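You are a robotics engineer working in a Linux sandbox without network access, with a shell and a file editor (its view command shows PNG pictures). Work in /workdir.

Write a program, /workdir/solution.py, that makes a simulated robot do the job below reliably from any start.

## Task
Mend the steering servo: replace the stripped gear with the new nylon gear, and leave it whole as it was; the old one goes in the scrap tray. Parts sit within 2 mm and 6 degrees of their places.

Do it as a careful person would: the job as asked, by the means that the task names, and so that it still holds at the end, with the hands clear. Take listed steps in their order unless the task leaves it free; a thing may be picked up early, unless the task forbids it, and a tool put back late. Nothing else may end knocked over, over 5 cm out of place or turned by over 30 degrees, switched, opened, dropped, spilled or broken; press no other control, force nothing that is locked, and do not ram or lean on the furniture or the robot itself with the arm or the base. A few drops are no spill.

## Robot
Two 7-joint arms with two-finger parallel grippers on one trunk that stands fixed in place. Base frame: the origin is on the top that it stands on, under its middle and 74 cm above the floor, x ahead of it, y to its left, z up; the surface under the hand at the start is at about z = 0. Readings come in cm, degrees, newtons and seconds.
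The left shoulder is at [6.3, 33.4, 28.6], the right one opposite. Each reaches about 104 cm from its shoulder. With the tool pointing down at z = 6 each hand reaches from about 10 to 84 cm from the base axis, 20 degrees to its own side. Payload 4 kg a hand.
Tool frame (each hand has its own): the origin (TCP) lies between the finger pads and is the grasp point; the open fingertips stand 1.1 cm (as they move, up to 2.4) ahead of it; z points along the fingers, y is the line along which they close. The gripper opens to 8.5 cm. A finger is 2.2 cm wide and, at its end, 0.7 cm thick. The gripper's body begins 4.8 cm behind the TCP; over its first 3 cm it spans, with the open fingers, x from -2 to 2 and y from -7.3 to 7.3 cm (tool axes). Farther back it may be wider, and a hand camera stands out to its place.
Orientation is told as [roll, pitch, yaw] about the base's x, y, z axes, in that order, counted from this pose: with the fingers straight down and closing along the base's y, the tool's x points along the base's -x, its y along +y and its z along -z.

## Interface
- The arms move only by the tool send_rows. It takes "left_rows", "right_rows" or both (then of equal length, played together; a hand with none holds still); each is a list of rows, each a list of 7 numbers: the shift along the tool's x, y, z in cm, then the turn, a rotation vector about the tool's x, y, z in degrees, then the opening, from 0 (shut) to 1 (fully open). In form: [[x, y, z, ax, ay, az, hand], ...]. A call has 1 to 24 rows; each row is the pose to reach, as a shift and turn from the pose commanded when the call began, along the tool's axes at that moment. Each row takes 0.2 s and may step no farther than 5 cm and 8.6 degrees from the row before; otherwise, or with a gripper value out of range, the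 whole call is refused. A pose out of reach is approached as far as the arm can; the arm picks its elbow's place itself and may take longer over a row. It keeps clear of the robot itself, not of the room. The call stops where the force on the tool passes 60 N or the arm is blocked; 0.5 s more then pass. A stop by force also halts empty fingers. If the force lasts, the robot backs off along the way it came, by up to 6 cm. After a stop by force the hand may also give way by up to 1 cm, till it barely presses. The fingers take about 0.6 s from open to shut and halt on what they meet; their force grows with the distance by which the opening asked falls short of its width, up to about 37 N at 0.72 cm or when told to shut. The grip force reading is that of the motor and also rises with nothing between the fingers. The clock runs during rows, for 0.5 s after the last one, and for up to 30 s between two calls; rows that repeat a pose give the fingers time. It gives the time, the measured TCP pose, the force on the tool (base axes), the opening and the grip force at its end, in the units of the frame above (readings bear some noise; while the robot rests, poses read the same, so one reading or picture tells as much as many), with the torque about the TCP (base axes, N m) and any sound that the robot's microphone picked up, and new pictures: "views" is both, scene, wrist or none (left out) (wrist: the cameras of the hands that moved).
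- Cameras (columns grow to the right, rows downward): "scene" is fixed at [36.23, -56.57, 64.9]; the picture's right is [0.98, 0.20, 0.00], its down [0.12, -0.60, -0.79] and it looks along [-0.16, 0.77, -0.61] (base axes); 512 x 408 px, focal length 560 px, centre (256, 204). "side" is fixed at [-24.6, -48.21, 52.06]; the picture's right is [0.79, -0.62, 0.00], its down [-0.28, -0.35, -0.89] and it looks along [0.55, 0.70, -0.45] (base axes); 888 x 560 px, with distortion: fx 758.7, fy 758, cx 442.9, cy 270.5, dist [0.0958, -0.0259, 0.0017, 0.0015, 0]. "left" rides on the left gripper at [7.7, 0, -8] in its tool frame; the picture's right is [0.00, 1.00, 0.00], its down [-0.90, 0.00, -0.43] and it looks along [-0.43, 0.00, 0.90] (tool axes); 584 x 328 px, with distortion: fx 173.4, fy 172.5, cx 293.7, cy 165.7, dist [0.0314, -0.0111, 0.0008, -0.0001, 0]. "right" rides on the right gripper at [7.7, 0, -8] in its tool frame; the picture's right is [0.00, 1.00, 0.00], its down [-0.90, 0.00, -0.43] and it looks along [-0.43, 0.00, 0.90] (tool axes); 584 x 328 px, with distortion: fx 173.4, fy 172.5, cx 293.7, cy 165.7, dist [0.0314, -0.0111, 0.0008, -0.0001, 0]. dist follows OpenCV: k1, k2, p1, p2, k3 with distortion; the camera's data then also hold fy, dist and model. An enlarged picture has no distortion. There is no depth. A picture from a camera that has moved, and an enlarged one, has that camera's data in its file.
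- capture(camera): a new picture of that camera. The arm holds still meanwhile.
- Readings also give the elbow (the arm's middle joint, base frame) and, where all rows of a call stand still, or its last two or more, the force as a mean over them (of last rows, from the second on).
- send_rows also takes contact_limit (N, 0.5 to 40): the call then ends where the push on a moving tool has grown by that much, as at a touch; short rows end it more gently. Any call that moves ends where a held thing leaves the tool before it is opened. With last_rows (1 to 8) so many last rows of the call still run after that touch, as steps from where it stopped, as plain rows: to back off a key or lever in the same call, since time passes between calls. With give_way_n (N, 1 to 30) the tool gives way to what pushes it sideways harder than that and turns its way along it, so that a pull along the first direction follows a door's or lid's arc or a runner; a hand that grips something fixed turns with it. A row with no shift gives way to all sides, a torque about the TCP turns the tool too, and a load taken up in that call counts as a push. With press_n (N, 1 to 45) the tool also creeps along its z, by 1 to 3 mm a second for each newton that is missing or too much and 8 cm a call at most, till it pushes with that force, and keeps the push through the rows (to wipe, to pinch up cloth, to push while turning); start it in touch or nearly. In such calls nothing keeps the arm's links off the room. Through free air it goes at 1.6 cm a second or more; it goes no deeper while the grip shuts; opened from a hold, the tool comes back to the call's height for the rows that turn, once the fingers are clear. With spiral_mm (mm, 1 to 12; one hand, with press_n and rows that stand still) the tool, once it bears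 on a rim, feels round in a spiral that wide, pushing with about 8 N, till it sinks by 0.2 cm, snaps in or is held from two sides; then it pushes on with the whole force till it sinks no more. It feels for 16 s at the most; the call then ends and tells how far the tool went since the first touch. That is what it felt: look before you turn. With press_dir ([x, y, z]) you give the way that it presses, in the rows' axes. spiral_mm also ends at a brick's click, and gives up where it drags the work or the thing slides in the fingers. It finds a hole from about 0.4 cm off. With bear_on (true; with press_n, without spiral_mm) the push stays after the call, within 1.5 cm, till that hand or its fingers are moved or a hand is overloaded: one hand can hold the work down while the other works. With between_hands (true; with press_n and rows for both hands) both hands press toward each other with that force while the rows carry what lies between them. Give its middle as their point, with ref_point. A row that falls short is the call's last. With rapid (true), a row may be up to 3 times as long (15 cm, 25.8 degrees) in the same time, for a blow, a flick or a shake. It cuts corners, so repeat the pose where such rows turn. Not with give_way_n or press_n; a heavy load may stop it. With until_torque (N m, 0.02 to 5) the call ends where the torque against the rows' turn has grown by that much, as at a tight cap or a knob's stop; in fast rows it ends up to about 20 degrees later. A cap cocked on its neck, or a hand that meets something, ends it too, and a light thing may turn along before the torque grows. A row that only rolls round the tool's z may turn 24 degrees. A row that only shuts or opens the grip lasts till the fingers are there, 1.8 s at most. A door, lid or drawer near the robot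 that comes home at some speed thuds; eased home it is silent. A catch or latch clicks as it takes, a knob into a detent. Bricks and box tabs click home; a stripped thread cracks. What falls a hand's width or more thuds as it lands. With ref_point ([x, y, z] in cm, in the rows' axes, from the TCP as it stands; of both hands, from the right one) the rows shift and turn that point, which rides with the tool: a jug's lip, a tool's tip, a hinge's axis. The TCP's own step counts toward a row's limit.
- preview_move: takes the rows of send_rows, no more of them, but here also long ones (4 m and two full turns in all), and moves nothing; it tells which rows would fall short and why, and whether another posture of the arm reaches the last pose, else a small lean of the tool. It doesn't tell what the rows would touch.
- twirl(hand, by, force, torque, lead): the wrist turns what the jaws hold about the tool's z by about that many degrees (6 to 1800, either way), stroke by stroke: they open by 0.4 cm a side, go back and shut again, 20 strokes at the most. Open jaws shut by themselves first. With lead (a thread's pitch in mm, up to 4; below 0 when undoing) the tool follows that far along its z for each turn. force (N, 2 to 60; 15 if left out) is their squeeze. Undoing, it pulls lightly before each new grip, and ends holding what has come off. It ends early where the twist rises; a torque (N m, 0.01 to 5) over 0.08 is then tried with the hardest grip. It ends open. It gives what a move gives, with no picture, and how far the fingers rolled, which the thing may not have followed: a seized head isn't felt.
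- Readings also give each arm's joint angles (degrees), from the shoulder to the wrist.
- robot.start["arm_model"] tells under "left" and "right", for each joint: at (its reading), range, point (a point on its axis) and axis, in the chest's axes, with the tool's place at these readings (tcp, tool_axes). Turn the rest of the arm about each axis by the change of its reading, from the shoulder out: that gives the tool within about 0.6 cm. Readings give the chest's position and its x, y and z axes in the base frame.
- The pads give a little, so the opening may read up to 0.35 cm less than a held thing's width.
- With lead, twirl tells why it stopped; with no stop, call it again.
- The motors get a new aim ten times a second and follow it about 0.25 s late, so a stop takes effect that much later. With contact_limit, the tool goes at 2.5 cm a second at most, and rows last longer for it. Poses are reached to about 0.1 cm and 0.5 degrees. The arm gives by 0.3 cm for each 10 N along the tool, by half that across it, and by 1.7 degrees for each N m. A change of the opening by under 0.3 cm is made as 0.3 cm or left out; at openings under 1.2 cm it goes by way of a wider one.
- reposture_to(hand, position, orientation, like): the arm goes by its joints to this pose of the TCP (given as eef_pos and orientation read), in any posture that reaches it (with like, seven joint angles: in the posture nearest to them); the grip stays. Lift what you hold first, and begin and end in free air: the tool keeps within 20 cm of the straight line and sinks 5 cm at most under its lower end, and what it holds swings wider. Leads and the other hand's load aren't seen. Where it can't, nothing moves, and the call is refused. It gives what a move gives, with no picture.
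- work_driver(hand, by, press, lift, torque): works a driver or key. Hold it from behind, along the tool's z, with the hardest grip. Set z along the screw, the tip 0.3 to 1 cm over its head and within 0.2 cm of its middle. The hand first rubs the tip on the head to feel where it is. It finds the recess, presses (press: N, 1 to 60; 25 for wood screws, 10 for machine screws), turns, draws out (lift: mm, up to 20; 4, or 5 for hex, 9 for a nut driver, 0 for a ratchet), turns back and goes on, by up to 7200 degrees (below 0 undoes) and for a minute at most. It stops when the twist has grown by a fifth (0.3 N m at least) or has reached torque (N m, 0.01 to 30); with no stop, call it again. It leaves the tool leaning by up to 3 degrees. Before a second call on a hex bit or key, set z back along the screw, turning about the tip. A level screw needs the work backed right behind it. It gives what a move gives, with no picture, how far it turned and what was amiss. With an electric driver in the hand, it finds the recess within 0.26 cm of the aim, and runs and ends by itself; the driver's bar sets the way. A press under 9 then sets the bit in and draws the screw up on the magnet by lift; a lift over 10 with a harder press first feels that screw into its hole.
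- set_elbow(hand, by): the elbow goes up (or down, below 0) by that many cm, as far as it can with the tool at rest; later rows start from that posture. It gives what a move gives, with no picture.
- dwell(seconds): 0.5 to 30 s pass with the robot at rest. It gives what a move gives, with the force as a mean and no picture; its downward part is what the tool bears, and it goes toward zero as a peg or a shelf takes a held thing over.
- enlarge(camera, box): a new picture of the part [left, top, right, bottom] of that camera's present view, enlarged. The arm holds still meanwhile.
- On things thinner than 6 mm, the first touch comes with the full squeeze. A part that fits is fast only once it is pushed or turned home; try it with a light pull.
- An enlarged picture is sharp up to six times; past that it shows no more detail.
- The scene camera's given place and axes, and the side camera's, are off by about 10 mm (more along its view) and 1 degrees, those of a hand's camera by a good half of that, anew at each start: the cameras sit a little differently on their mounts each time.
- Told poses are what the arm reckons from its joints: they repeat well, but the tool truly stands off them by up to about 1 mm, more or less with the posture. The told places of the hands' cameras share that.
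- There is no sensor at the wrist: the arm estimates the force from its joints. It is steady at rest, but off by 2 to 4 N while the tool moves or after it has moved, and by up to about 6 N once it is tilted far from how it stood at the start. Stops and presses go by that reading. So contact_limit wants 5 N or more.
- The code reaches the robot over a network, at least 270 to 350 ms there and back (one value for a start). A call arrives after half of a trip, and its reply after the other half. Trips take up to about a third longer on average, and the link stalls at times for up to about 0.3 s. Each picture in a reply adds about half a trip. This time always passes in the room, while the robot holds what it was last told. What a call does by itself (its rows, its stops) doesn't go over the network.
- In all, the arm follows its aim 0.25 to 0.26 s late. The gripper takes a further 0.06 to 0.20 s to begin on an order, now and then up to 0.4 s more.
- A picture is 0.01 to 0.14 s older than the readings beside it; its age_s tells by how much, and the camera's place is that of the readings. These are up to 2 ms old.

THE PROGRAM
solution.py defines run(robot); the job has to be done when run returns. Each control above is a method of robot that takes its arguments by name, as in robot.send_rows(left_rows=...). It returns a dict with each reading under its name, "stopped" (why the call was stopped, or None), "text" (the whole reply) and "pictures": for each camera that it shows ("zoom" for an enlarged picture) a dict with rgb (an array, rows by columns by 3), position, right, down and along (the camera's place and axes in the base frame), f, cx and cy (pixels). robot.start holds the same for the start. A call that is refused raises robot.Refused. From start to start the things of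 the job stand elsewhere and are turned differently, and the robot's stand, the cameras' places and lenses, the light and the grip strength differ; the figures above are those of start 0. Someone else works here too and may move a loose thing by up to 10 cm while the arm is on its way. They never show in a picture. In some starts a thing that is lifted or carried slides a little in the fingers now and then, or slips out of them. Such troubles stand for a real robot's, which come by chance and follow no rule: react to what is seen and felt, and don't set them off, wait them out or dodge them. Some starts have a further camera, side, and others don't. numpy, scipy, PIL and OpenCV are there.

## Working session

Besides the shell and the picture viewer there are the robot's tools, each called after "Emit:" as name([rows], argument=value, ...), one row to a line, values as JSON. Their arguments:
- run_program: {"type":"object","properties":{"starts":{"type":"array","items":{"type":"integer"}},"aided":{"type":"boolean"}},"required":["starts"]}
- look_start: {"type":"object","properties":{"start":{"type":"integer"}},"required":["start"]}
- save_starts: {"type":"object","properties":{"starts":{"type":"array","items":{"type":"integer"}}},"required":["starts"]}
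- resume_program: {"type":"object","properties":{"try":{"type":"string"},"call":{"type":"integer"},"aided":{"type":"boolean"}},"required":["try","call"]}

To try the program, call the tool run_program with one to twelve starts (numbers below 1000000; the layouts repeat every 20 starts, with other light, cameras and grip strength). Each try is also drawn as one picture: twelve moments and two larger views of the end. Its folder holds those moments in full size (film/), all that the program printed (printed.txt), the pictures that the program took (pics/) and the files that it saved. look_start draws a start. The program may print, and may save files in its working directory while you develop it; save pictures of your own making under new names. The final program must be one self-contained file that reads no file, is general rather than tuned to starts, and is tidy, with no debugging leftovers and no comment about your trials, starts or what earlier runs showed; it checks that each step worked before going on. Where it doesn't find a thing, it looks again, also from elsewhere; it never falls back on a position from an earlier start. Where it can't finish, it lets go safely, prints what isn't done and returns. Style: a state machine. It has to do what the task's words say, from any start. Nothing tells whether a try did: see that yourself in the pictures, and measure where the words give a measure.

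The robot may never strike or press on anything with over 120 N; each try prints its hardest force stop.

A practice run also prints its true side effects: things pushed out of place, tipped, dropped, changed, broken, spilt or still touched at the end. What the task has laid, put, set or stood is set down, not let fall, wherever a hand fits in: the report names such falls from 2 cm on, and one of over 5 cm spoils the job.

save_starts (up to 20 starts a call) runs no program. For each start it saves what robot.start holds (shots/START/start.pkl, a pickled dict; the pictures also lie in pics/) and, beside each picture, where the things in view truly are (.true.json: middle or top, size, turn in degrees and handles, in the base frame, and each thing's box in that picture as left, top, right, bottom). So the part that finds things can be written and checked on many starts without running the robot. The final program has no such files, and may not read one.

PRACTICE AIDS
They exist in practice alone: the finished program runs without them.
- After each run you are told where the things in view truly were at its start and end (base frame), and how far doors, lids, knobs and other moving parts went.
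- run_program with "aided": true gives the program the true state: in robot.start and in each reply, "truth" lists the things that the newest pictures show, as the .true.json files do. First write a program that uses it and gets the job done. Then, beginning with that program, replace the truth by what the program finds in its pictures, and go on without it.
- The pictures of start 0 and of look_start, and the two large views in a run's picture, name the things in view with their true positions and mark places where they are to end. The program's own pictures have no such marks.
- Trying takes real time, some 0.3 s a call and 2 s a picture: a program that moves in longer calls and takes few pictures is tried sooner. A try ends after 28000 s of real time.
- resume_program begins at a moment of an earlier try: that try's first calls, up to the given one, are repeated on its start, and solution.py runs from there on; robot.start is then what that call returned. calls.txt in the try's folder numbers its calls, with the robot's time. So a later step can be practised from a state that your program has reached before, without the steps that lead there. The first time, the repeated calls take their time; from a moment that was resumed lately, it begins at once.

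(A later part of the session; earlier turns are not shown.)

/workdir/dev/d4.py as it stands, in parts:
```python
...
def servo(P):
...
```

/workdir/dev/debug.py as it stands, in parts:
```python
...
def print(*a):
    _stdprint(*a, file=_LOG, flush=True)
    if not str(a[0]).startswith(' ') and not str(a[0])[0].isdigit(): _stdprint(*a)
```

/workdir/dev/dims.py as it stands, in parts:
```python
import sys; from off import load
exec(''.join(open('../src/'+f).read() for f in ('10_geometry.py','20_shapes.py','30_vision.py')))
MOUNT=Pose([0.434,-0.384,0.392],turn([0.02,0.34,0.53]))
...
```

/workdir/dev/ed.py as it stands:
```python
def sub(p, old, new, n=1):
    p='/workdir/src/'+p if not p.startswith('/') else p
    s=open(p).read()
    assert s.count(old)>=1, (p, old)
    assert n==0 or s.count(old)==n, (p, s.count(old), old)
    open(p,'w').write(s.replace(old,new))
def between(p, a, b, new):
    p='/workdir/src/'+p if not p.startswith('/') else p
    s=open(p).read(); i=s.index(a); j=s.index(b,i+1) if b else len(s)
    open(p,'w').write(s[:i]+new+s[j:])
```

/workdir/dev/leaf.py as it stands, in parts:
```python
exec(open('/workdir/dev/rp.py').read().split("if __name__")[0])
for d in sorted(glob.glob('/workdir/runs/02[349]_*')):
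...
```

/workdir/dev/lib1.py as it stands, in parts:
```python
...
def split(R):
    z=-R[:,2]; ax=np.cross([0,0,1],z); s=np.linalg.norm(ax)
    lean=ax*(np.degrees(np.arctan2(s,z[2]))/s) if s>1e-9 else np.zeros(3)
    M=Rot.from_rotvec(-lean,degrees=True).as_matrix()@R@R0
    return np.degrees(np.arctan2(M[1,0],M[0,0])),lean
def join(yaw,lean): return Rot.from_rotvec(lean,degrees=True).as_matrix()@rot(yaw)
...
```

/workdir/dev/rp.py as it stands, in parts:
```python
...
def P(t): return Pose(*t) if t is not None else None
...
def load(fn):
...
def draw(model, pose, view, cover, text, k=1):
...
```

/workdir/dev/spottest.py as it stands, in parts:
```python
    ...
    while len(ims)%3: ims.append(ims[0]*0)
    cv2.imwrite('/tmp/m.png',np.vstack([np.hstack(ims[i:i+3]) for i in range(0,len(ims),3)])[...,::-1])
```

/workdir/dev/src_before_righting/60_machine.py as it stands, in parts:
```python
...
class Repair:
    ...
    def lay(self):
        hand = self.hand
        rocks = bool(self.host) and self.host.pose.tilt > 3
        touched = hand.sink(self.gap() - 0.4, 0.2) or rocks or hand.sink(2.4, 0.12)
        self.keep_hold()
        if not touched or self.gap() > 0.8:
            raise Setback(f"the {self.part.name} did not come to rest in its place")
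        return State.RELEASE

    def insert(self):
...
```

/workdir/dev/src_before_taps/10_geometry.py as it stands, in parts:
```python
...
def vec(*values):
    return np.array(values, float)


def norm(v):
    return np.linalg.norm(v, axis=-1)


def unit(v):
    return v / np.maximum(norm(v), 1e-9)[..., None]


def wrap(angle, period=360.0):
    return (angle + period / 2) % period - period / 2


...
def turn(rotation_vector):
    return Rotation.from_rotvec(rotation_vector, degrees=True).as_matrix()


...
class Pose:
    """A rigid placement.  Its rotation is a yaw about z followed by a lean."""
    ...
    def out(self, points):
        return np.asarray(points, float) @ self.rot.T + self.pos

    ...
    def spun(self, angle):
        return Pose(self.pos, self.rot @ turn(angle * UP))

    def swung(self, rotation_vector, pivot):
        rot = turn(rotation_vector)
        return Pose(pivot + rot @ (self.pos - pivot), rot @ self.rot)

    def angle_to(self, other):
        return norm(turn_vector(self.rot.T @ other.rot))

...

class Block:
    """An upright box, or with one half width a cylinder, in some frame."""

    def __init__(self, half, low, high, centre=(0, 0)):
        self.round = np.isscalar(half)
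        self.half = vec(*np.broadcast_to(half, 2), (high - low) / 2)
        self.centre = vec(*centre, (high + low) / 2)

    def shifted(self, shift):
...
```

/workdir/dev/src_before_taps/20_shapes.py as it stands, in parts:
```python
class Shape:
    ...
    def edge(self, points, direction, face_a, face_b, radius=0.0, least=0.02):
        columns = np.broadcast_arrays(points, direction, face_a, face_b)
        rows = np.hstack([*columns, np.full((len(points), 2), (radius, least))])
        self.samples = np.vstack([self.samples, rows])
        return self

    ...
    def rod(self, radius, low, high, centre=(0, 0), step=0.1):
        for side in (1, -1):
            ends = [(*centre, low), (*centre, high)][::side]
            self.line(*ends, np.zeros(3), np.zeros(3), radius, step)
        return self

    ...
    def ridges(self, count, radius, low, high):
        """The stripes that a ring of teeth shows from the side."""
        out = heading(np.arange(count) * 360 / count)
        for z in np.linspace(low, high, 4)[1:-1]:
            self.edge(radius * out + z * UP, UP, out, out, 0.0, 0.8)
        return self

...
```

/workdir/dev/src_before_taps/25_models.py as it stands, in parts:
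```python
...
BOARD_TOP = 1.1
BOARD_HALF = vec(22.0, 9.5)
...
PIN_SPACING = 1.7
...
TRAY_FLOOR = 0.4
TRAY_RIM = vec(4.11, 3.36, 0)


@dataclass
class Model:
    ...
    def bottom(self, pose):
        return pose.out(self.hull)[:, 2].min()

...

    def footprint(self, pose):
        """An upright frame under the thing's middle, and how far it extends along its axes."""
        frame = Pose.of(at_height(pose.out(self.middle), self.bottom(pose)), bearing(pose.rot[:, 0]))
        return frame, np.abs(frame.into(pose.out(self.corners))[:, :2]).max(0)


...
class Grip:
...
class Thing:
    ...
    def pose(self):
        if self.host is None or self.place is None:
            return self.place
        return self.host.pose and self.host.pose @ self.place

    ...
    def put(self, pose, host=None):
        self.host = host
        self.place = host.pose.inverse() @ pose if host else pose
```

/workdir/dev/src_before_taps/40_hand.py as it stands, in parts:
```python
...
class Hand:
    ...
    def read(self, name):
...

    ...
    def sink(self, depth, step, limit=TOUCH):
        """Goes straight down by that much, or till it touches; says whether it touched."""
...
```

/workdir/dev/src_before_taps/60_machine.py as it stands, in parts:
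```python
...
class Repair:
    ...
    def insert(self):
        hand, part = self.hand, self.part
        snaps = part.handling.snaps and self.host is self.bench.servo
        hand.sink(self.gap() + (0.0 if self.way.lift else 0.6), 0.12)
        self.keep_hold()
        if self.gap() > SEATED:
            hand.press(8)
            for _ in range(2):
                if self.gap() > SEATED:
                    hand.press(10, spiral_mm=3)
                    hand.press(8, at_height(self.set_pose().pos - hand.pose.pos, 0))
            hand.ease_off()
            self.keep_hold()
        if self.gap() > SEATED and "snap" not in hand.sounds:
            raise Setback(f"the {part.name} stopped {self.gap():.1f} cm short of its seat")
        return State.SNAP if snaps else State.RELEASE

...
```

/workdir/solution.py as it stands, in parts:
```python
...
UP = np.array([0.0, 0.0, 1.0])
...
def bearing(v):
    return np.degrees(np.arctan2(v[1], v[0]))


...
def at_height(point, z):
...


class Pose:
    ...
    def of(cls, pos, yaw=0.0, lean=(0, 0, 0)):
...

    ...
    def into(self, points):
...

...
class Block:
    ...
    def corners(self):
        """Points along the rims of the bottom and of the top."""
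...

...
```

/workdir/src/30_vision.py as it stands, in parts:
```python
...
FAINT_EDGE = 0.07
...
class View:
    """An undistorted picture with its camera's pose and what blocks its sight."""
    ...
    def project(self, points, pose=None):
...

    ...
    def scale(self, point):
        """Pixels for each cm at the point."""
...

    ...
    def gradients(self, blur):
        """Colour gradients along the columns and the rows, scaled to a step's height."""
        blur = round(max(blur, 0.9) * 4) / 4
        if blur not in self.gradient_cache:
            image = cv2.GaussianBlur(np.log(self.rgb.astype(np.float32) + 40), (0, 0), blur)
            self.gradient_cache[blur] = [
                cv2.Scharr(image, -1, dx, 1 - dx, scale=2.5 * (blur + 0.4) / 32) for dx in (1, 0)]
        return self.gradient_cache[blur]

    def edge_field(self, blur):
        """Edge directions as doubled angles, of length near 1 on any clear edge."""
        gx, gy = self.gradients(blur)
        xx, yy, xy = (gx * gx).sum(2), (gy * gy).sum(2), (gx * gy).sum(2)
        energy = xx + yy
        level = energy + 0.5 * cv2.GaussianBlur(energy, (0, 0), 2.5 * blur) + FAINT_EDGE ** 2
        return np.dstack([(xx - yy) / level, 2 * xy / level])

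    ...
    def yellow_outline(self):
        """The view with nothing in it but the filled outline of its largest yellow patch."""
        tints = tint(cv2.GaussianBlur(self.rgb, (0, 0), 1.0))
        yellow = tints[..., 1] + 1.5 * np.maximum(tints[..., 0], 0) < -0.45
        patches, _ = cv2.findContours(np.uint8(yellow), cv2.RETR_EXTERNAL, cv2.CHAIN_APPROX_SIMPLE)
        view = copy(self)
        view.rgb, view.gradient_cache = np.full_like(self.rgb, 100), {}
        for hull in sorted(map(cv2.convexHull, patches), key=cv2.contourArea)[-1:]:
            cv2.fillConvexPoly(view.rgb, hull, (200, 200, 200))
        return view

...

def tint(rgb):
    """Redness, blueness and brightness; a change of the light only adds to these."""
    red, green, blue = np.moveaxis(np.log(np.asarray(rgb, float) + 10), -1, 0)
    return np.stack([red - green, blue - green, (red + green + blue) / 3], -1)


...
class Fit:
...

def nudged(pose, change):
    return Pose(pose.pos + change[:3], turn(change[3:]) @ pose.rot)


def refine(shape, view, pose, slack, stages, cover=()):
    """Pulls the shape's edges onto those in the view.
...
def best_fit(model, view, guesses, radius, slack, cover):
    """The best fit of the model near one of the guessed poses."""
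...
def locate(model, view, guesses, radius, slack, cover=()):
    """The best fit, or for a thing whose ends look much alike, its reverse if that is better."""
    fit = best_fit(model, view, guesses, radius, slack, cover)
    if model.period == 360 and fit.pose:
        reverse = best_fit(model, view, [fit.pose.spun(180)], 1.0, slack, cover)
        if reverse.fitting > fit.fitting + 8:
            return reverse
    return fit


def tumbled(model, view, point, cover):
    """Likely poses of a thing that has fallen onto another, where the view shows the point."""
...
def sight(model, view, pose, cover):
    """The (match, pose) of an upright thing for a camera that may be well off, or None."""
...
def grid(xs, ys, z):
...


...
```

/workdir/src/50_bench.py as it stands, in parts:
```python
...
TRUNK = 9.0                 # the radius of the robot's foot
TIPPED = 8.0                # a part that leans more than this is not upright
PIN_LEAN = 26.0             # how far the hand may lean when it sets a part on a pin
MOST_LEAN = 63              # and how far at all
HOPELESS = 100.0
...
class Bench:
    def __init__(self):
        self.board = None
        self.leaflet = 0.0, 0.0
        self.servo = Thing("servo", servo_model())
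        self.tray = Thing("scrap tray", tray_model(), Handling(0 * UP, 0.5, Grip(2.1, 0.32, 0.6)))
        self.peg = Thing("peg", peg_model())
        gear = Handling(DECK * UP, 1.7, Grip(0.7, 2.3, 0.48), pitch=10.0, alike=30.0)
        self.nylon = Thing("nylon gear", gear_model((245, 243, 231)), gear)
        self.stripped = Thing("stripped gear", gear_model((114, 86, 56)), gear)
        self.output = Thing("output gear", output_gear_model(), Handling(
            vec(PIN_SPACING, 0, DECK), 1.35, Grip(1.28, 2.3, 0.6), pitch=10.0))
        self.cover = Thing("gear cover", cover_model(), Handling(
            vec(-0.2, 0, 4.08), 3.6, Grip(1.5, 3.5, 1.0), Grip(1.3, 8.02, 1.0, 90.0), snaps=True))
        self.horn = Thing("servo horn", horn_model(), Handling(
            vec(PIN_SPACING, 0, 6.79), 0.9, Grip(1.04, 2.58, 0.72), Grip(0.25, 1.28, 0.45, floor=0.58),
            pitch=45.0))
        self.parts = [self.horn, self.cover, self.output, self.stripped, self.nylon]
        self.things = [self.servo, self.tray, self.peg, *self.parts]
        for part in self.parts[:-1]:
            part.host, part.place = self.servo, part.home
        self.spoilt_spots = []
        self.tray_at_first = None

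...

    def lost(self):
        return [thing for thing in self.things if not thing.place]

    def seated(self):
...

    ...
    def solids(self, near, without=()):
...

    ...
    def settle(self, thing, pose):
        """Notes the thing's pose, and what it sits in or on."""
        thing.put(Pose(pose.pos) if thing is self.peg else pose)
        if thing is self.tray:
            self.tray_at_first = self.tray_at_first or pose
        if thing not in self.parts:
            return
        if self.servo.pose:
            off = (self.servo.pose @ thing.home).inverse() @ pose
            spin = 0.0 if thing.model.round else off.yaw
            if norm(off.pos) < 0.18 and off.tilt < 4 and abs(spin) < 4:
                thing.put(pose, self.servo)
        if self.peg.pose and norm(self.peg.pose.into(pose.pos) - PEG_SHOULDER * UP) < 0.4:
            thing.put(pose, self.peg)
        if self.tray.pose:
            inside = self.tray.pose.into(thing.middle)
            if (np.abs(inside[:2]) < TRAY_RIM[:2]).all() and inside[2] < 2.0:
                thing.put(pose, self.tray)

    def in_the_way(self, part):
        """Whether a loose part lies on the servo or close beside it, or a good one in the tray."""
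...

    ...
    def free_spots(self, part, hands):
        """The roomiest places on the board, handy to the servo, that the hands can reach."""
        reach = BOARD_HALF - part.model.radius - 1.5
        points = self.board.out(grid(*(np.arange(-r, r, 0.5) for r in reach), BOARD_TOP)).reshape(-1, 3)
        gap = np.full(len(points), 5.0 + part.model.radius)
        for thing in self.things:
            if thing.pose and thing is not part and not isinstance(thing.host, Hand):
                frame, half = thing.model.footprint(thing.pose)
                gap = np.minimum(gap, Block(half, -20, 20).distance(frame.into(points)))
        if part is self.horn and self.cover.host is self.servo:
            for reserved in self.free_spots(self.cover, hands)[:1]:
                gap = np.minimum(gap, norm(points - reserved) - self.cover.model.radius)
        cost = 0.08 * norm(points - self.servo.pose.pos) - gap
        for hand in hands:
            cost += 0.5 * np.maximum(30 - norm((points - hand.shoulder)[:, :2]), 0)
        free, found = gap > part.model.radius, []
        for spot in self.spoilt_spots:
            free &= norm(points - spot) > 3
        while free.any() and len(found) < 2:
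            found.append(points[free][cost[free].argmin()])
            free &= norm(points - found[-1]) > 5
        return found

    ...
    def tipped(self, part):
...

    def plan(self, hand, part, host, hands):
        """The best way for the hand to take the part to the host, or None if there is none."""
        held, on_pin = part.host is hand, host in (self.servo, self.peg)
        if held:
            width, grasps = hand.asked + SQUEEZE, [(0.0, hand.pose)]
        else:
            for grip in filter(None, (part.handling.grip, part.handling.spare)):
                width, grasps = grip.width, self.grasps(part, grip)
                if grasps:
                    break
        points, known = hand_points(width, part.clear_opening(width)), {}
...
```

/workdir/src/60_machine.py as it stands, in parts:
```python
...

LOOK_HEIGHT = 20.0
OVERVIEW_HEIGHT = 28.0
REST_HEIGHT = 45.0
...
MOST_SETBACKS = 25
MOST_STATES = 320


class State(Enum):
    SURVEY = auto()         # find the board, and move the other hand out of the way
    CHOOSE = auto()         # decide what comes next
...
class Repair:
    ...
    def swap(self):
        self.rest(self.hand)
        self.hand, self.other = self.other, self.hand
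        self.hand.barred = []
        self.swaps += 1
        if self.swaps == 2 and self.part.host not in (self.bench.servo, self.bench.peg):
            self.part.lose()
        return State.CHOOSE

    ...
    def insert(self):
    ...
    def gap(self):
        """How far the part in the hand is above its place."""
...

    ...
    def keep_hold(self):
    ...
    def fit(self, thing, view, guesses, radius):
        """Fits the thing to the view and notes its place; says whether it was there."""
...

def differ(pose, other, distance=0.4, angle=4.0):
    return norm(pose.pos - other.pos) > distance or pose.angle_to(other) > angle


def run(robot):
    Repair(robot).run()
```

```bash
cd /workdir && rm -rf dev/src_031 && cp -r src dev/src_031 && cat > /tmp/e.py <<'EOF'
import sys; sys.path.insert(0,'/workdir/dev')
from ed import *
sub('25_models.py','''    def footprint(self, pose):''','''    def reverse(self, pose):
        """The pose end for end, if the thing could be taken for that."""
        if self.period == 360:
            return pose.spun(180)
        if self.round and pose.tilt > TIPPED:
            waist = max(self.blocks, key=lambda block: block.half[0]).centre
            return pose.swung(pose.rot @ vec(180, 0, 0), pose.out(waist))
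        return None

    def footprint(self, pose):''')
sub('25_models.py','''TRAY_RIM = vec(4.11, 3.36, 0)
''','''TRAY_RIM = vec(4.11, 3.36, 0)
TIPPED = 8.0                # a part that leans more than this is not upright
''')
sub('50_bench.py','''TIPPED = 8.0                # a part that leans more than this is not upright
''','')
sub('30_vision.py','''    if model.period == 360 and fit.pose:
        reverse = best_fit(model, view, [fit.pose.spun(180)], 1.0, slack, cover)
        if reverse.fitting > fit.fitting + 8:
            return reverse
    return fit''','''    reverse = fit.pose and model.reverse(fit.pose)
    other = best_fit(model, view, [reverse], 1.0, slack, cover) if reverse else Fit()
    return other if other.fitting > fit.fitting + 8 else fit''')
EOF
python /tmp/e.py && cat > dev/fliptest.py <<'EOF'
import os; os.environ['OMP_NUM_THREADS']='1'; os.environ['OPENBLAS_NUM_THREADS']='1'
exec(open('/workdir/dev/rp.py').read().split("if __name__")[0])
cv2.setNumThreads(1)
from multiprocessing import Pool
def one(fn):
    try: raw=pickle.load(open(fn,'rb'))
    except Exception: return None
    if raw['name'] not in ('output gear','nylon gear','stripped gear','servo horn') or raw['result'] is None or raw['share']<0.3: return None
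    r=P(raw['result'])
    if r.tilt<=TIPPED: return None
    try: d=load(fn)
    except Exception as e: return None
    m=d['model']
    f=best_fit(m,d['view'],[r],0.6,d['slack'],d['cover'])
    if not f.pose or f.pose.tilt<=TIPPED: return None
    o=best_fit(m,d['view'],[m.reverse(f.pose)],1.0,d['slack'],d['cover'])
    if not o.pose: return None
    return (fn[14:-4],d['name'],d.get('held')==d['name'],f.fitting,f.visible,f.pose.tilt,o.fitting,o.visible,o.pose.tilt)
files=[f for p in sys.argv[1:] for f in sorted(glob.glob('/workdir/runs/%s*/L*.pkl'%p))]
R=[r for r in Pool(os.cpu_count()).map(one,files,8) if r]
pickle.dump(R,open('/tmp/flip.pkl','wb'))
print(len(R))
for r in R:
    if r[6]>r[3]-6 or r[6]/(r[7]+10)>r[3]/(r[4]+10)-0.02: print(r[0],r[1],'H'*r[2],'%d/%d tilt %.0f | flipped %d/%d tilt %.0f'%r[3:], '  share %.2f %.2f'%(r[3]/(r[4]+10),r[6]/(r[7]+10)))
EOF
nproc; time python dev/fliptest.py 02 03
```

```text
2
261
024_start122/L023 output gear  22/128 tilt 116 | flipped 21/146 tilt 65   share 0.16 0.13
024_start122/L027 output gear  27/141 tilt 113 | flipped 49/158 tilt 69   share 0.18 0.29
024_start127/L031 output gear  36/148 tilt 107 | flipped 36/146 tilt 73   share 0.23 0.23
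024_start127/L032 output gear  35/100 tilt 109 | flipped 35/110 tilt 71   share 0.32 0.29
024_start128/L054 output gear  36/146 tilt 106 | flipped 36/146 tilt 74   share 0.23 0.23
024_start128/L056 output gear  30/144 tilt 108 | flipped 40/146 tilt 73   share 0.19 0.26
026_start119/L066 servo horn  20/31 tilt 85 | flipped 39/58 tilt 97   share 0.49 0.57
026_start119/L067 servo horn  45/67 tilt 95 | flipped 55/77 tilt 85   share 0.58 0.63
026_start119/L069 servo horn  62/99 tilt 86 | flipped 63/99 tilt 94   share 0.57 0.58
026_start119/L073 servo horn  44/92 tilt 77 | flipped 60/95 tilt 94   share 0.43 0.57
026_start125/L040 nylon gear  45/54 tilt 83 | flipped 41/77 tilt 96   share 0.70 0.47
026_start127/L061 servo horn  46/46 tilt 85 | flipped 62/84 tilt 98   share 0.82 0.66
027_start100/L054 nylon gear  97/201 tilt 179 | flipped 92/228 tilt 6   share 0.46 0.39
027_start100/L057 nylon gear H 130/156 tilt 137 | flipped 127/181 tilt 44   share 0.78 0.66
027_start103/L024 servo horn  73/145 tilt 52 | flipped 62/107 tilt 130   share 0.47 0.53
027_start119/L041 stripped gear  30/119 tilt 78 | flipped 32/109 tilt 102   share 0.23 0.27
027_start119/L042 stripped gear  20/25 tilt 80 | flipped 24/51 tilt 100   share 0.57 0.39
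027_start119/L054 stripped gear  36/90 tilt 76 | flipped 36/87 tilt 104   share 0.36 0.37
027_start119/L055 stripped gear  36/40 tilt 75 | flipped 57/97 tilt 107   share 0.72 0.53
027_start119/L056 stripped gear  50/121 tilt 81 | flipped 40/94 tilt 97   share 0.38 0.38
027_start119/L057 stripped gear  40/99 tilt 79 | flipped 41/109 tilt 98   share 0.37 0.34
029_start138/L071 output gear  91/138 tilt 175 | flipped 107/169 tilt 0   share 0.61 0.60
029_start138/L072 output gear  139/173 tilt 176 | flipped 146/207 tilt 0   share 0.76 0.67
030_start137/L052 stripped gear  95/203 tilt 140 | flipped 139/227 tilt 41   share 0.45 0.59
031_start147/L034 output gear  101/216 tilt 65 | flipped 139/231 tilt 115   share 0.45 0.58
031_start147/L054 output gear  133/209 tilt 65 | flipped 178/226 tilt 114   share 0.61 0.75
031_start147/L055 output gear  132/211 tilt 65 | flipped 191/220 tilt 115   share 0.60 0.83
031_start147/L056 output gear  126/213 tilt 65 | flipped 165/229 tilt 114   share 0.57 0.69
031_start147/L057 output gear  130/209 tilt 65 | flipped 181/216 tilt 114   share 0.59 0.80
031_start147/L058 output gear  90/178 tilt 65 | flipped 127/193 tilt 114   share 0.48 0.63
031_start147/L059 output gear  101/190 tilt 65 | flipped 162/206 tilt 115   share 0.51 0.75
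031_start147/L060 output gear  62/144 tilt 72 | flipped 104/178 tilt 114   share 0.40 0.55
031_start153/L052 stripped gear  43/118 tilt 57 | flipped 46/109 tilt 125   share 0.34 0.39
real	1m36.341s
user	3m4.990s
sys	0m4.201s
```

```bash
cd /workdir && cat > /tmp/fv.py <<'EOF'
exec(open('/workdir/dev/rp.py').read().split("if __name__")[0])
rows=[]
for n in sys.argv[1:]:
    d=load('/workdir/runs/%s.pkl'%n); m=d['model']
    f=best_fit(m,d['view'],[d['result']],0.6,d['slack'],d['cover']); o=best_fit(m,d['view'],[m.reverse(f.pose)],1.0,d['slack'],d['cover'])
    c=(d['view'].project(f.pose.out(m.middle))*2).astype(int); h=int(d['view'].scale(f.pose.pos)*2*2.3)
    ims=[]
    for p,t in ((None,n),(f.pose,'%.2f %d'%(f.share,f.pose.tilt)),(o.pose,'%.2f %d'%(o.share,o.pose.tilt))):
        im=np.pad(draw(m,p,d['view'],d['cover'],'',2),((h,h),(h,h),(0,0)))[c[1]:c[1]+2*h,c[0]:c[0]+2*h]
        im=cv2.resize(im,(260,260),interpolation=cv2.INTER_AREA); cv2.putText(im,t,(3,250),0,0.5,(255,255,0),1); ims.append(im)
    rows.append(np.hstack(ims))
if len(rows)%2: rows.append(rows[-1]*0)
cv2.imwrite('/tmp/m.png',np.vstack([np.hstack(rows[i:i+2]) for i in range(0,len(rows),2)])[...,::-1])
EOF
python /tmp/fv.py 029_start138/L071 029_start138/L072 030_start137/L052 026_start119/L066 026_start119/L073 026_start127/L061 027_start119/L055 027_start103/L024
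```

```text
(no output)
```

View /tmp/m.png

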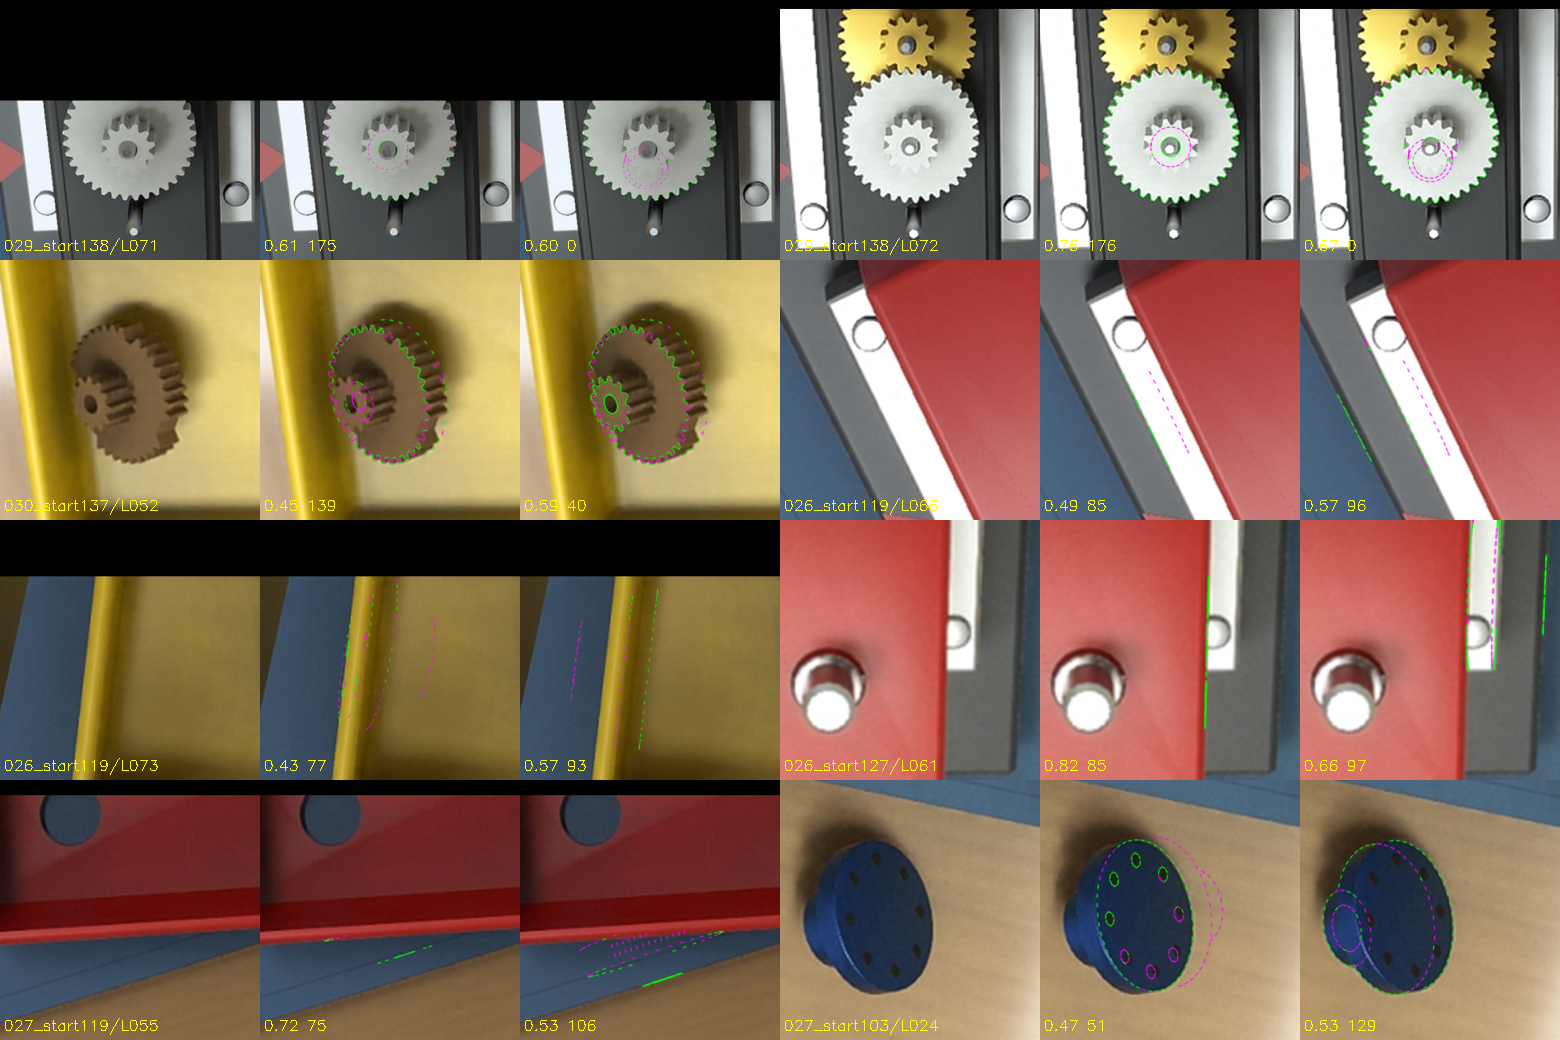

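```bash
cd /workdir && cat > /tmp/e.py <<'EOF'
import sys; sys.path.insert(0,'/workdir/dev')
from ed import *
sub('30_vision.py','''    return other if other.fitting > fit.fitting + 8 else fit''','''    return other if other.fitting > fit.fitting + 8 and other.share > fit.share else fit''')
EOF
python /tmp/e.py; python dev/rp.py runs/027_start103/L02[2-8].pkl runs/031_start147/L034.pkl runs/031_start147/L054.pkl runs/030_start137/L052.pkl
```

```text
/027_start103/L022.pkl servo horn n 1 was 0.89 [25.94 -5.4   7.93] yaw -137.3 tilt 0.3 | now 0.89 [25.94 -5.4   7.93] yaw -137.3 tilt 0.3 0.2s
/027_start103/L023.pkl servo horn n 47 was 0.65 [23.95  8.37  1.72] yaw -116.2 tilt 59.8 | now 0.65 [23.95  8.37  1.72] yaw -116.2 tilt 59.8 1.0s
/027_start103/L024.pkl servo horn n 47 was 0.47 [18.94  8.15  0.4 ] yaw 167.7 tilt 49.8 | now 0.47 [18.94  8.15  0.4 ] yaw 167.7 tilt 49.8 1.9s
/027_start103/L025.pkl servo n 1 was 0.73 [27.18 -4.25  1.1 ] yaw -137.6 tilt 0.0 | now 0.73 [27.18 -4.25  1.1 ] yaw -137.6 tilt 0.0 0.2s
/027_start103/L026.pkl gear cover n 1 was 0.88 [27.34 -4.12  5.2 ] yaw -137.3 tilt 1.1 | now 0.88 [27.34 -4.12  5.2 ] yaw -137.3 tilt 1.1 0.2s
/027_start103/L027.pkl gear cover n 1 was 0.91 [23.63  6.44 11.17] yaw 160.1 tilt 0.3 | now 0.91 [23.63  6.44 11.17] yaw 160.1 tilt 0.3 0.2s
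/027_start103/L028.pkl gear cover n 1 was 0.84 [26.58  5.39  4.12] yaw 159.8 tilt 0.3 | now 0.84 [26.58  5.39  4.12] yaw 159.8 tilt 0.3 0.1s
/031_start147/L034.pkl output gear n 47 was 0.44 [27.59  2.65  1.61] yaw 143.8 tilt 65.2 | now 0.58 [29.13  4.43  2.79] yaw 132.9 tilt 114.7 1.7s
/031_start147/L054.pkl output gear n 1 was 0.61 [27.57  2.61  1.58] yaw 143.9 tilt 65.1 | now 0.75 [29.14  4.38  2.72] yaw 132.8 tilt 114.4 0.4s
/030_start137/L052.pkl stripped gear n 124 was 0.44 [13.21 -9.14  1.62] yaw 54.6 tilt 139.9 | now 0.59 [14.13 -9.26  0.75] yaw 113.4 tilt 40.7 1.5s
```

```bash
cd /workdir && cat > /tmp/e.py <<'EOF'
import sys; sys.path.insert(0,'/workdir/dev')
from ed import *
between('25_models.py','    def reverse(self, pose):','    def footprint(self, pose):','''    def lookalikes(self, pose, eye):
        """Poses that could be taken for this one: end for end, or leaning the other way."""
        if self.period == 360:
            return [pose.spun(180)]
        if not self.round or pose.tilt < TIPPED:
            return []
        waist = pose.out(max(self.blocks, key=lambda block: block.half[0]).centre)
        return [pose.swung(180 * axis, waist) for axis in (pose.rot[:, 0], unit(eye - waist))]

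''')
between('30_vision.py','def locate(','def tumbled(','''def locate(model, view, guesses, radius, slack, cover=()):
    """The best fit near the guesses, unless a pose that looks much like it is clearly better."""
    fit = best_fit(model, view, guesses, radius, slack, cover)
    for pose in model.lookalikes(fit.pose, view.pose.pos) if fit.pose else ():
        other = best_fit(model, view, [pose], 1.0, slack, cover)
        if other.fitting > fit.fitting + 8 and other.share > fit.share:
            fit = other
    return fit


''')
EOF
python /tmp/e.py; grep -n -A12 "def lookalikes" src/25_models.py; grep -n -A12 "^def locate" src/30_vision.py; python dev/rp.py runs/027_start103/L02[34].pkl runs/031_start147/L034.pkl runs/031_start147/L054.pkl runs/030_start137/L052.pkl
```

```text
47:    def lookalikes(self, pose, eye):
48-        """Poses that could be taken for this one: end for end, or leaning the other way."""
49-        if self.period == 360:
50-            return [pose.spun(180)]
51-        if not self.round or pose.tilt < TIPPED:
52-            return []
53-        waist = pose.out(max(self.blocks, key=lambda block: block.half[0]).centre)
54-        return [pose.swung(180 * axis, waist) for axis in (pose.rot[:, 0], unit(eye - waist))]
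55-
56-    def footprint(self, pose):
57-        """An upright frame under the thing's middle, and how far it extends along its axes."""
58-        frame = Pose.of(at_height(pose.out(self.middle), self.bottom(pose)), bearing(pose.rot[:, 0]))
59-        return frame, np.abs(frame.into(pose.out(self.corners))[:, :2]).max(0)
256:def locate(model, view, guesses, radius, slack, cover=()):
257-    """The best fit near the guesses, unless a pose that looks much like it is clearly better."""
258-    fit = best_fit(model, view, guesses, radius, slack, cover)
259-    for pose in model.lookalikes(fit.pose, view.pose.pos) if fit.pose else ():
260-        other = best_fit(model, view, [pose], 1.0, slack, cover)
261-        if other.fitting > fit.fitting + 8 and other.share > fit.share:
262-            fit = other
263-    return fit
264-
265-
266-def tumbled(model, view, point, cover):
267-    """Likely poses of a thing that has fallen onto another, where the view shows the point."""
268-    guesses = [Pose(view.ground(view.project(point), height) - rot @ model.middle, rot)
/027_start103/L023.pkl servo horn n 47 was 0.65 [23.95  8.37  1.72] yaw -116.2 tilt 59.8 | now 0.65 [23.95  8.37  1.72] yaw -116.2 tilt 59.8 1.1s
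/027_start103/L024.pkl servo horn n 47 was 0.47 [18.94  8.15  0.4 ] yaw 167.7 tilt 49.8 | now 0.83 [19.5   9.96  0.51] yaw -29.3 tilt 55.2 1.9s
/031_start147/L034.pkl output gear n 47 was 0.44 [27.59  2.65  1.61] yaw 143.8 tilt 65.2 | now 0.58 [29.13  4.43  2.79] yaw 132.9 tilt 114.7 2.5s
/031_start147/L054.pkl output gear n 1 was 0.61 [27.57  2.61  1.58] yaw 143.9 tilt 65.1 | now 0.75 [29.14  4.38  2.72] yaw 132.8 tilt 114.4 1.2s
/030_start137/L052.pkl stripped gear n 124 was 0.44 [13.21 -9.14  1.62] yaw 54.6 tilt 139.9 | now 0.59 [14.13 -9.26  0.75] yaw 113.4 tilt 40.7 2.2s
```

```bash
cd /workdir && cat > /tmp/e.py <<'EOF'
import sys; sys.path.insert(0,'/workdir/dev')
from ed import *
sub('50_bench.py','''        thing.put(Pose(pose.pos) if thing is self.peg else pose)
''','''        if thing is self.servo and thing.pose and not differ(pose, thing.pose, 0.25, 1.2):
            pose = pose.spun(0.6 * wrap(thing.pose.yaw - pose.yaw))     # mean of the last looks
        thing.put(Pose(pose.pos) if thing is self.peg else pose)
''')
sub('50_bench.py','''0.08 * norm(points - self.servo.pose.pos) - gap''','''0.08 * norm(points - (self.servo.pose or self.board).pos) - gap''')
sub('60_machine.py','''def differ(pose, other, distance=0.4, angle=4.0):
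    return norm(pose.pos - other.pos) > distance or pose.angle_to(other) > angle


''','')
sub('10_geometry.py','''class Block:''','''def differ(pose, other, distance=0.4, angle=4.0):
    return norm(pose.pos - other.pos) > distance or pose.angle_to(other) > angle


def nudged(pose, change):
    return Pose(pose.pos + change[:3], turn(change[3:]) @ pose.rot)


class Block:''')
sub('30_vision.py','''def nudged(pose, change):
    return Pose(pose.pos + change[:3], turn(change[3:]) @ pose.rot)


''','')
EOF
python /tmp/e.py; awk 'length>100{print FILENAME":"FNR": "$0}' src/*.py; python -m pyflakes --version; python -m pycodestyle --version; python -m black --version; cat dev/ed.py
```

```text
src/20_shapes.py:52:             self.edge((corners[:, k] + corners[:, k + 1]) / 2, along, facing * UP, flank, 0.0, least)
src/25_models.py:58:         frame = Pose.of(at_height(pose.out(self.middle), self.bottom(pose)), bearing(pose.rot[:, 0]))
src/25_models.py:105:     plain.ridges(72, 1.25, low, high).rod(0.35, 0.1, 0.9).rod(0.467, 1.65, 2.25).rod(0.379, 2.5, 3.1)
src/25_models.py:192:         """The opening at which the fingers are clear of the thing, if they grip it at that width."""
src/30_vision.py:165:         gx, gy = (cv2.remap(g, probes, None, cv2.INTER_LINEAR) for g in view.gradients(blur * scale))
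src/30_vision.py:169:         good = (peak > before) & (peak >= after) & (peak > FAINT_EDGE) & (along[:, 1:-1] < 0.6 * peak)
src/30_vision.py:355:     strength = cv2.GaussianBlur(like, (0, 0), 0.5 * size) - cv2.GaussianBlur(like, (0, 0), 1.3 * size)
src/40_hand.py:49:         self.shoulder = vec(*robot.start["chest position"]) + robot.start["arm_model"][side]["point"][1]
src/40_hand.py:118:         if any(norm(goal.pos - pose.pos) < 1.5 and goal.angle_to(pose) < 12 for pose in self.barred):
src/40_hand.py:132:             self.sounds += "".join(line for line in self.reading["text"].splitlines() if "heard" in line)
src/50_bench.py:42:             vec(PIN_SPACING, 0, 6.79), 0.9, Grip(1.04, 2.58, 0.72), Grip(0.25, 1.28, 0.45, floor=0.58),
src/50_bench.py:64:         strays = [(part, None) for part in self.parts if part is not steps[0][0] and self.in_the_way(part)]
src/50_bench.py:68:         """How far to turn the tray back: tipped over the board's edge, it creeps during the work."""
src/50_bench.py:223:         astray = (np.abs(self.board.into(low[low[:, 2] < 9])[:, :2]) - BOARD_HALF - 6).max(initial=0)
src/50_bench.py:224:         return 1.5 * (np.maximum(1.4 - gaps, 0) ** 2).sum() + astray / 2 + HOPELESS * (gaps.min() < 0.02)
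src/50_bench.py:229:         points = self.board.out(grid(*(np.arange(-r, r, 0.5) for r in reach), BOARD_TOP)).reshape(-1, 3)
src/50_bench.py:338:         places = [(rank, Pose.of(spot, yaw)) for rank, spot in enumerate(spots) for yaw in range(0, 360, 20)]
src/50_bench.py:339:         may_drop = not (part.handling.snaps and on_pin) if held else self.tipped(part) and not on_pin
src/50_bench.py:365:     return sorted((option for option in options if option[0] < HOPELESS), key=lambda option: option[0])
src/60_machine.py:81:         views = [View(pictures[name]) for name in ("right", "left", "scene", "side") if name in pictures]
src/60_machine.py:107:         stations = (4, -3, None), (14, -6, 70), (-10, -4, -70), (18, -8, -70), (0, -8, 70), (-18, -6, 0)
src/60_machine.py:133:             sightings = list(filter(None, (sight(model, view, servo.pose, cover) for view in views)))
src/60_machine.py:237:         down = hand.sink(self.gap() - 0.4, 0.2) or rocks or hand.sink(0.4 if lift else 2.4, 0.12) or lift
src/60_machine.py:275:         return State.SNAP if part.handling.snaps and self.host is self.bench.servo else State.RELEASE
src/60_machine.py:429:         cover = bench.solids(guesses[0].pos, [thing, *(bench.seated() if thing is bench.servo else ())])
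src/60_machine.py:478:             if not self.fit(thing, view, guesses, 1.5) and self.host in (self.bench.servo, self.bench.peg):
def sub(p, old, new, n=1):
    p='/workdir/src/'+p if not p.startswith('/') else p
    s=open(p).read()
    assert s.count(old)>=1, (p, old)
    assert n==0 or s.count(old)==n, (p, s.count(old), old)
    open(p,'w').write(s.replace(old,new))
def between(p, a, b, new):
    p='/workdir/src/'+p if not p.startswith('/') else p
    s=open(p).read(); i=s.index(a); j=s.index(b,i+1) if b else len(s)
    open(p,'w').write(s[:i]+new+s[j:])
python3.13: No module named pyflakes
python3.13: No module named pycodestyle
python3.13: No module named black
```

```bash
cd /workdir && cat > /tmp/e.py <<'EOF'
import sys; sys.path.insert(0,'/workdir/dev')
from ed import *
sub('20_shapes.py','''            self.edge((corners[:, k] + corners[:, k + 1]) / 2, along, facing * UP, flank, 0.0, least)
''','''            self.edge(corners[:, k:k + 2].mean(1), along, facing * UP, flank, 0.0, least)
''')
sub('25_models.py','''        frame = Pose.of(at_height(pose.out(self.middle), self.bottom(pose)), bearing(pose.rot[:, 0]))
''','''        foot = at_height(pose.out(self.middle), self.bottom(pose))
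        frame = Pose.of(foot, bearing(pose.rot[:, 0]))
''')
sub('25_models.py','''    plain.ridges(72, 1.25, low, high).rod(0.35, 0.1, 0.9).rod(0.467, 1.65, 2.25).rod(0.379, 2.5, 3.1)
''','''    plain.ridges(72, 1.25, low, high)
    plain.rod(0.35, 0.1, 0.9).rod(0.467, 1.65, 2.25).rod(0.379, 2.5, 3.1)
''')
sub('25_models.py','''The opening at which the fingers are clear of the thing, if they grip it at that width.''','''The opening at which fingers that grip the thing at that width are clear of it.''')
sub('30_vision.py','''        gx, gy = (cv2.remap(g, probes, None, cv2.INTER_LINEAR) for g in view.gradients(blur * scale))
''','''        gx, gy = (cv2.remap(gradient, probes, None, cv2.INTER_LINEAR)
                  for gradient in view.gradients(blur * scale))
''')
sub('30_vision.py','''        good = (peak > before) & (peak >= after) & (peak > FAINT_EDGE) & (along[:, 1:-1] < 0.6 * peak)
''','''        good = (peak > before) & (peak >= after) & (peak > FAINT_EDGE)
        good &= along[:, 1:-1] < 0.6 * peak
''')
sub('30_vision.py','''    strength = cv2.GaussianBlur(like, (0, 0), 0.5 * size) - cv2.GaussianBlur(like, (0, 0), 1.3 * size)
''','''    strength = blurred(like, 0.5 * size) - blurred(like, 1.3 * size)
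''')
sub('30_vision.py','cv2.GaussianBlur(np.log(self.rgb.astype(np.float32) + 40), (0, 0), blur)','blurred(np.log(self.rgb.astype(np.float32) + 40), blur)')
sub('30_vision.py','cv2.GaussianBlur(energy, (0, 0), 2.5 * blur)','blurred(energy, 2.5 * blur)')
sub('30_vision.py','cv2.GaussianBlur(self.rgb, (0, 0), 1.0)','blurred(self.rgb, 1.0)')
sub('30_vision.py','''def tint(rgb):''','''def blurred(image, sigma):
    return cv2.GaussianBlur(image, (0, 0), sigma)


def tint(rgb):''')
sub('40_hand.py','''        self.shoulder = vec(*robot.start["chest position"]) + robot.start["arm_model"][side]["point"][1]
''','''        joints = robot.start["arm_model"][side]["point"]
        self.shoulder = vec(*robot.start["chest position"]) + joints[1]
''')
sub('40_hand.py','''        if any(norm(goal.pos - pose.pos) < 1.5 and goal.angle_to(pose) < 12 for pose in self.barred):
''','''        if not all(differ(goal, pose, 1.5, 12.0) for pose in self.barred):
''')
sub('40_hand.py','''            self.sounds += "".join(line for line in self.reading["text"].splitlines() if "heard" in line)
''','''            lines = self.reading["text"].splitlines()
            self.sounds += "".join(line for line in lines if "heard" in line)
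''')
sub('50_bench.py','''            vec(-0.2, 0, 4.08), 3.6, Grip(1.5, 3.5, 1.0), Grip(1.3, 8.02, 1.0, 90.0), snaps=True))
''','''            vec(-0.2, 0, 4.08), 3.6, Grip(1.5, 3.5, 1.0),
            spare=Grip(1.3, 8.02, 1.0, spin=90.0), snaps=True))
''')
sub('50_bench.py','''            vec(PIN_SPACING, 0, 6.79), 0.9, Grip(1.04, 2.58, 0.72), Grip(0.25, 1.28, 0.45, floor=0.58),
            pitch=45.0))
''','''            vec(PIN_SPACING, 0, 6.79), 0.9, Grip(1.04, 2.58, 0.72),
            spare=Grip(0.25, 1.28, 0.45, floor=0.58), pitch=45.0))
''')
sub('50_bench.py','''        strays = [(part, None) for part in self.parts if part is not steps[0][0] and self.in_the_way(part)]
''','''        strays = [(part, None) for part in self.parts
                  if part is not steps[0][0] and self.in_the_way(part)]
''')
sub('50_bench.py','''How far to turn the tray back: tipped over the board's edge, it creeps during the work.''','''How far to turn the tray back; one that is tipped over the board's edge may creep.''')
sub('50_bench.py','''        astray = (np.abs(self.board.into(low[low[:, 2] < 9])[:, :2]) - BOARD_HALF - 6).max(initial=0)
        return 1.5 * (np.maximum(1.4 - gaps, 0) ** 2).sum() + astray / 2 + HOPELESS * (gaps.min() < 0.02)
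''','''        tight = 1.5 * (np.maximum(1.4 - gaps, 0) ** 2).sum() + HOPELESS * (gaps.min() < 0.02)
        lowest = self.board.into(low[low[:, 2] < 9])[:, :2]
        astray = (np.abs(lowest) - BOARD_HALF - 6).max(initial=0)
        return tight + astray / 2
''')
sub('50_bench.py','''        points = self.board.out(grid(*(np.arange(-r, r, 0.5) for r in reach), BOARD_TOP)).reshape(-1, 3)
''','''        xs, ys = (np.arange(-half, half, 0.5) for half in reach)
        points = self.board.out(grid(xs, ys, BOARD_TOP)).reshape(-1, 3)
''')
sub('50_bench.py','''        places = [(rank, Pose.of(spot, yaw)) for rank, spot in enumerate(spots) for yaw in range(0, 360, 20)]
        may_drop = not (part.handling.snaps and on_pin) if held else self.tipped(part) and not on_pin
        lifts = np.arange(0, 0.7 if on_pin else 1.0, 0.3) if may_drop else (0.0,)
''','''        places = [(rank, Pose.of(spot, yaw))
                  for rank, spot in enumerate(spots) for yaw in range(0, 360, 20)]
        if on_pin:
            lifts = (0.0, 0.3, 0.6) if held and not part.handling.snaps else (0.0,)
        else:
            lifts = (0.0, 0.3, 0.6, 0.9) if held or self.tipped(part) else (0.0,)
''')
sub('50_bench.py','''    return sorted((option for option in options if option[0] < HOPELESS), key=lambda option: option[0])
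''','''    fair = [option for option in options if option[0] < HOPELESS]
    return sorted(fair, key=lambda option: option[0])
''')
sub('60_machine.py','''        views = [View(pictures[name]) for name in ("right", "left", "scene", "side") if name in pictures]
''','''        views = [View(pictures[name]) for name in CAMERAS if name in pictures]
''')
sub('60_machine.py','''LOOK_HEIGHT = 20.0
''','''CAMERAS = "right", "left", "scene", "side"
LOOK_HEIGHT = 20.0
''')
sub('60_machine.py','''        stations = (4, -3, None), (14, -6, 70), (-10, -4, -70), (18, -8, -70), (0, -8, 70), (-18, -6, 0)
        for x, y, twist in stations:
''','''        for x, y, twist in OUTLOOKS:
''')
sub('60_machine.py','''MOST_STATES = 320
''','''MOST_STATES = 320

# Where the hand stands to look for a thing: x and y in the board's frame, and the wrist's twist.
OUTLOOKS = (4, -3, None), (14, -6, 70), (-10, -4, -70), (18, -8, -70), (0, -8, 70), (-18, -6, 0)
''')
sub('60_machine.py','''            sightings = list(filter(None, (sight(model, view, servo.pose, cover) for view in views)))
''','''            sightings = [sight(model, view, servo.pose, cover) for view in views]
            sightings = list(filter(None, sightings))
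''')
sub('60_machine.py','''        down = hand.sink(self.gap() - 0.4, 0.2) or rocks or hand.sink(0.4 if lift else 2.4, 0.12) or lift
        self.keep_hold()
        if not down or self.gap() > 0.8:
''','''        touched = hand.sink(self.gap() - 0.4, 0.2)
        if not touched and not rocks:
            touched = hand.sink(0.4 if lift else 2.4, 0.12)
        self.keep_hold()
        if not (touched or rocks or lift) or self.gap() > 0.8:
''')
sub('60_machine.py','''        return State.SNAP if part.handling.snaps and self.host is self.bench.servo else State.RELEASE
''','''        snaps = part.handling.snaps and self.host is self.bench.servo
        return State.SNAP if snaps else State.RELEASE
''')
sub('60_machine.py','''        cover = bench.solids(guesses[0].pos, [thing, *(bench.seated() if thing is bench.servo else ())])
''','''        inside = bench.seated() if thing is bench.servo else []
        cover = bench.solids(guesses[0].pos, [thing, *inside])
''')
sub('60_machine.py','''            if not self.fit(thing, view, guesses, 1.5) and self.host in (self.bench.servo, self.bench.peg):
''','''            if not self.fit(thing, view, guesses, 1.5) and self.bench.has_pin(self.host):
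''')
sub('50_bench.py','''    def lost(self):''','''    def has_pin(self, host):
        return host in (self.servo, self.peg)

    def lost(self):''')
sub('50_bench.py','''part.host is hand, host in (self.servo, self.peg)''','''part.host is hand, self.has_pin(host)''')
sub('60_machine.py','''self.part.host not in (self.bench.servo, self.bench.peg)''','''not self.bench.has_pin(self.part.host)''')
EOF
python /tmp/e.py; awk 'length>100{print FILENAME":"FNR": "$0}' src/*.py
cat > build.sh <<'EOF'
#!/bin/bash
cd /workdir
python - <<'PY'
import glob
parts = [open(f).read().strip('\n') for f in sorted(glob.glob('src/*.py'))]
open('solution.py', 'w').write('\n\n\n'.join(parts) + '\n')
PY
if [ "$1" = final ]; then :
elif [ "$1" = drop ]; then cat dev/debug.py dev/drop.py >> solution.py; [ -n "$2" ] && echo "_ONLY = [$2]" >> solution.py
elif [ "$1" = stuck ]; then cat dev/debug.py dev/stuck.py >> solution.py
else cat dev/debug.py >> solution.py; fi
python -c "import ast;ast.parse(open('/workdir/solution.py').read())" && wc -l solution.py
EOF
./build.sh final
python - <<'EOF'
import ast,re,collections
s=open('/workdir/solution.py').read(); t=ast.parse(s)
names=[]
for n in ast.walk(t):
    if isinstance(n,(ast.FunctionDef,ast.ClassDef)): names.append(n.name)
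    if isinstance(n,ast.Name) and isinstance(n.ctx,ast.Store): names.append(n.id)
    if isinstance(n,ast.Attribute) and isinstance(n.ctx,ast.Store): names.append(n.attr)
    if isinstance(n,ast.alias): names.append(n.asname or n.name)
for n in sorted(set(names)):
    c=len(re.findall(r'\b%s\b'%n,s))
    if c<2: print('once',n)
# unused locals / args
for f in ast.walk(t):
    if isinstance(f,ast.FunctionDef):
        st={n.id for n in ast.walk(f) if isinstance(n,ast.Name) and isinstance(n.ctx,ast.Store)}|{a.arg for a in f.args.args}
        ld={n.id for n in ast.walk(f) if isinstance(n,ast.Name) and isinstance(n.ctx,ast.Load)}
        if st-ld-{'_','self'}: print(f.name,st-ld-{'_','self'})
stored={n.attr for n in ast.walk(t) if isinstance(n,ast.Attribute) and isinstance(n.ctx,ast.Store)}
loaded={n.attr for n in ast.walk(t) if isinstance(n,ast.Attribute) and isinstance(n.ctx,ast.Load)}
print(stored-loaded)
print(re.findall(r'\n\n\n\n',s))
EOF
cat dev/drop.py
```

```text
1954 solution.py
once __matmul__
once __post_init__
once abandon
once align
once approach
once calibrate
once carry
once insert
once inspect
once lay
once recover
once release
once report
once straighten
once survey
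once verify
once withdraw
{'index'}
[]


# ---- development: let one part fall on its way, to practise the recovery
_CASES = [('servo horn', None), ('output gear', 'peg'), ('nylon gear', 'servo'), ('gear cover', None), ('output gear', 'servo'), ('stripped gear', 'scrap tray'), ('servo horn', 'servo'), ('gear cover', 'servo')]
_DROPPED = []
_carry = Repair.carry
def _dcarry(self):
    rng = np.random.default_rng(int(self.robot.start['pictures']['scene']['rgb'].sum()))
    case = _CASES[rng.integers(len(_CASES))] if _ONLY is None else _CASES[_ONLY[rng.integers(len(_ONLY))]]
    if not _DROPPED and case == (self.part.name, self.host and self.host.name):
        _DROPPED.append(1); hand = self.hand
        goal = self.set_pose(); R = hand.route(Pose(at_height(goal.pos, TRAVEL_HEIGHT), goal.rot), 3.0)
        k = max(1, int(len(R) * rng.uniform(0.15, 0.85))); rows = hand.rows(R[:k + 2][:20])
        for r in rows[hand.side + '_rows'][k - 1:]: r[6] += 1.8 / 8.5
        hand.reading = self.robot.send_rows(**rows); hand.aim = R[:k + 2][:20][-1]
        hand.send([hand.aim] * 3)
        print('DROP', case)
    return _carry(self)
Repair.carry = _dcarry
_ONLY = None
```

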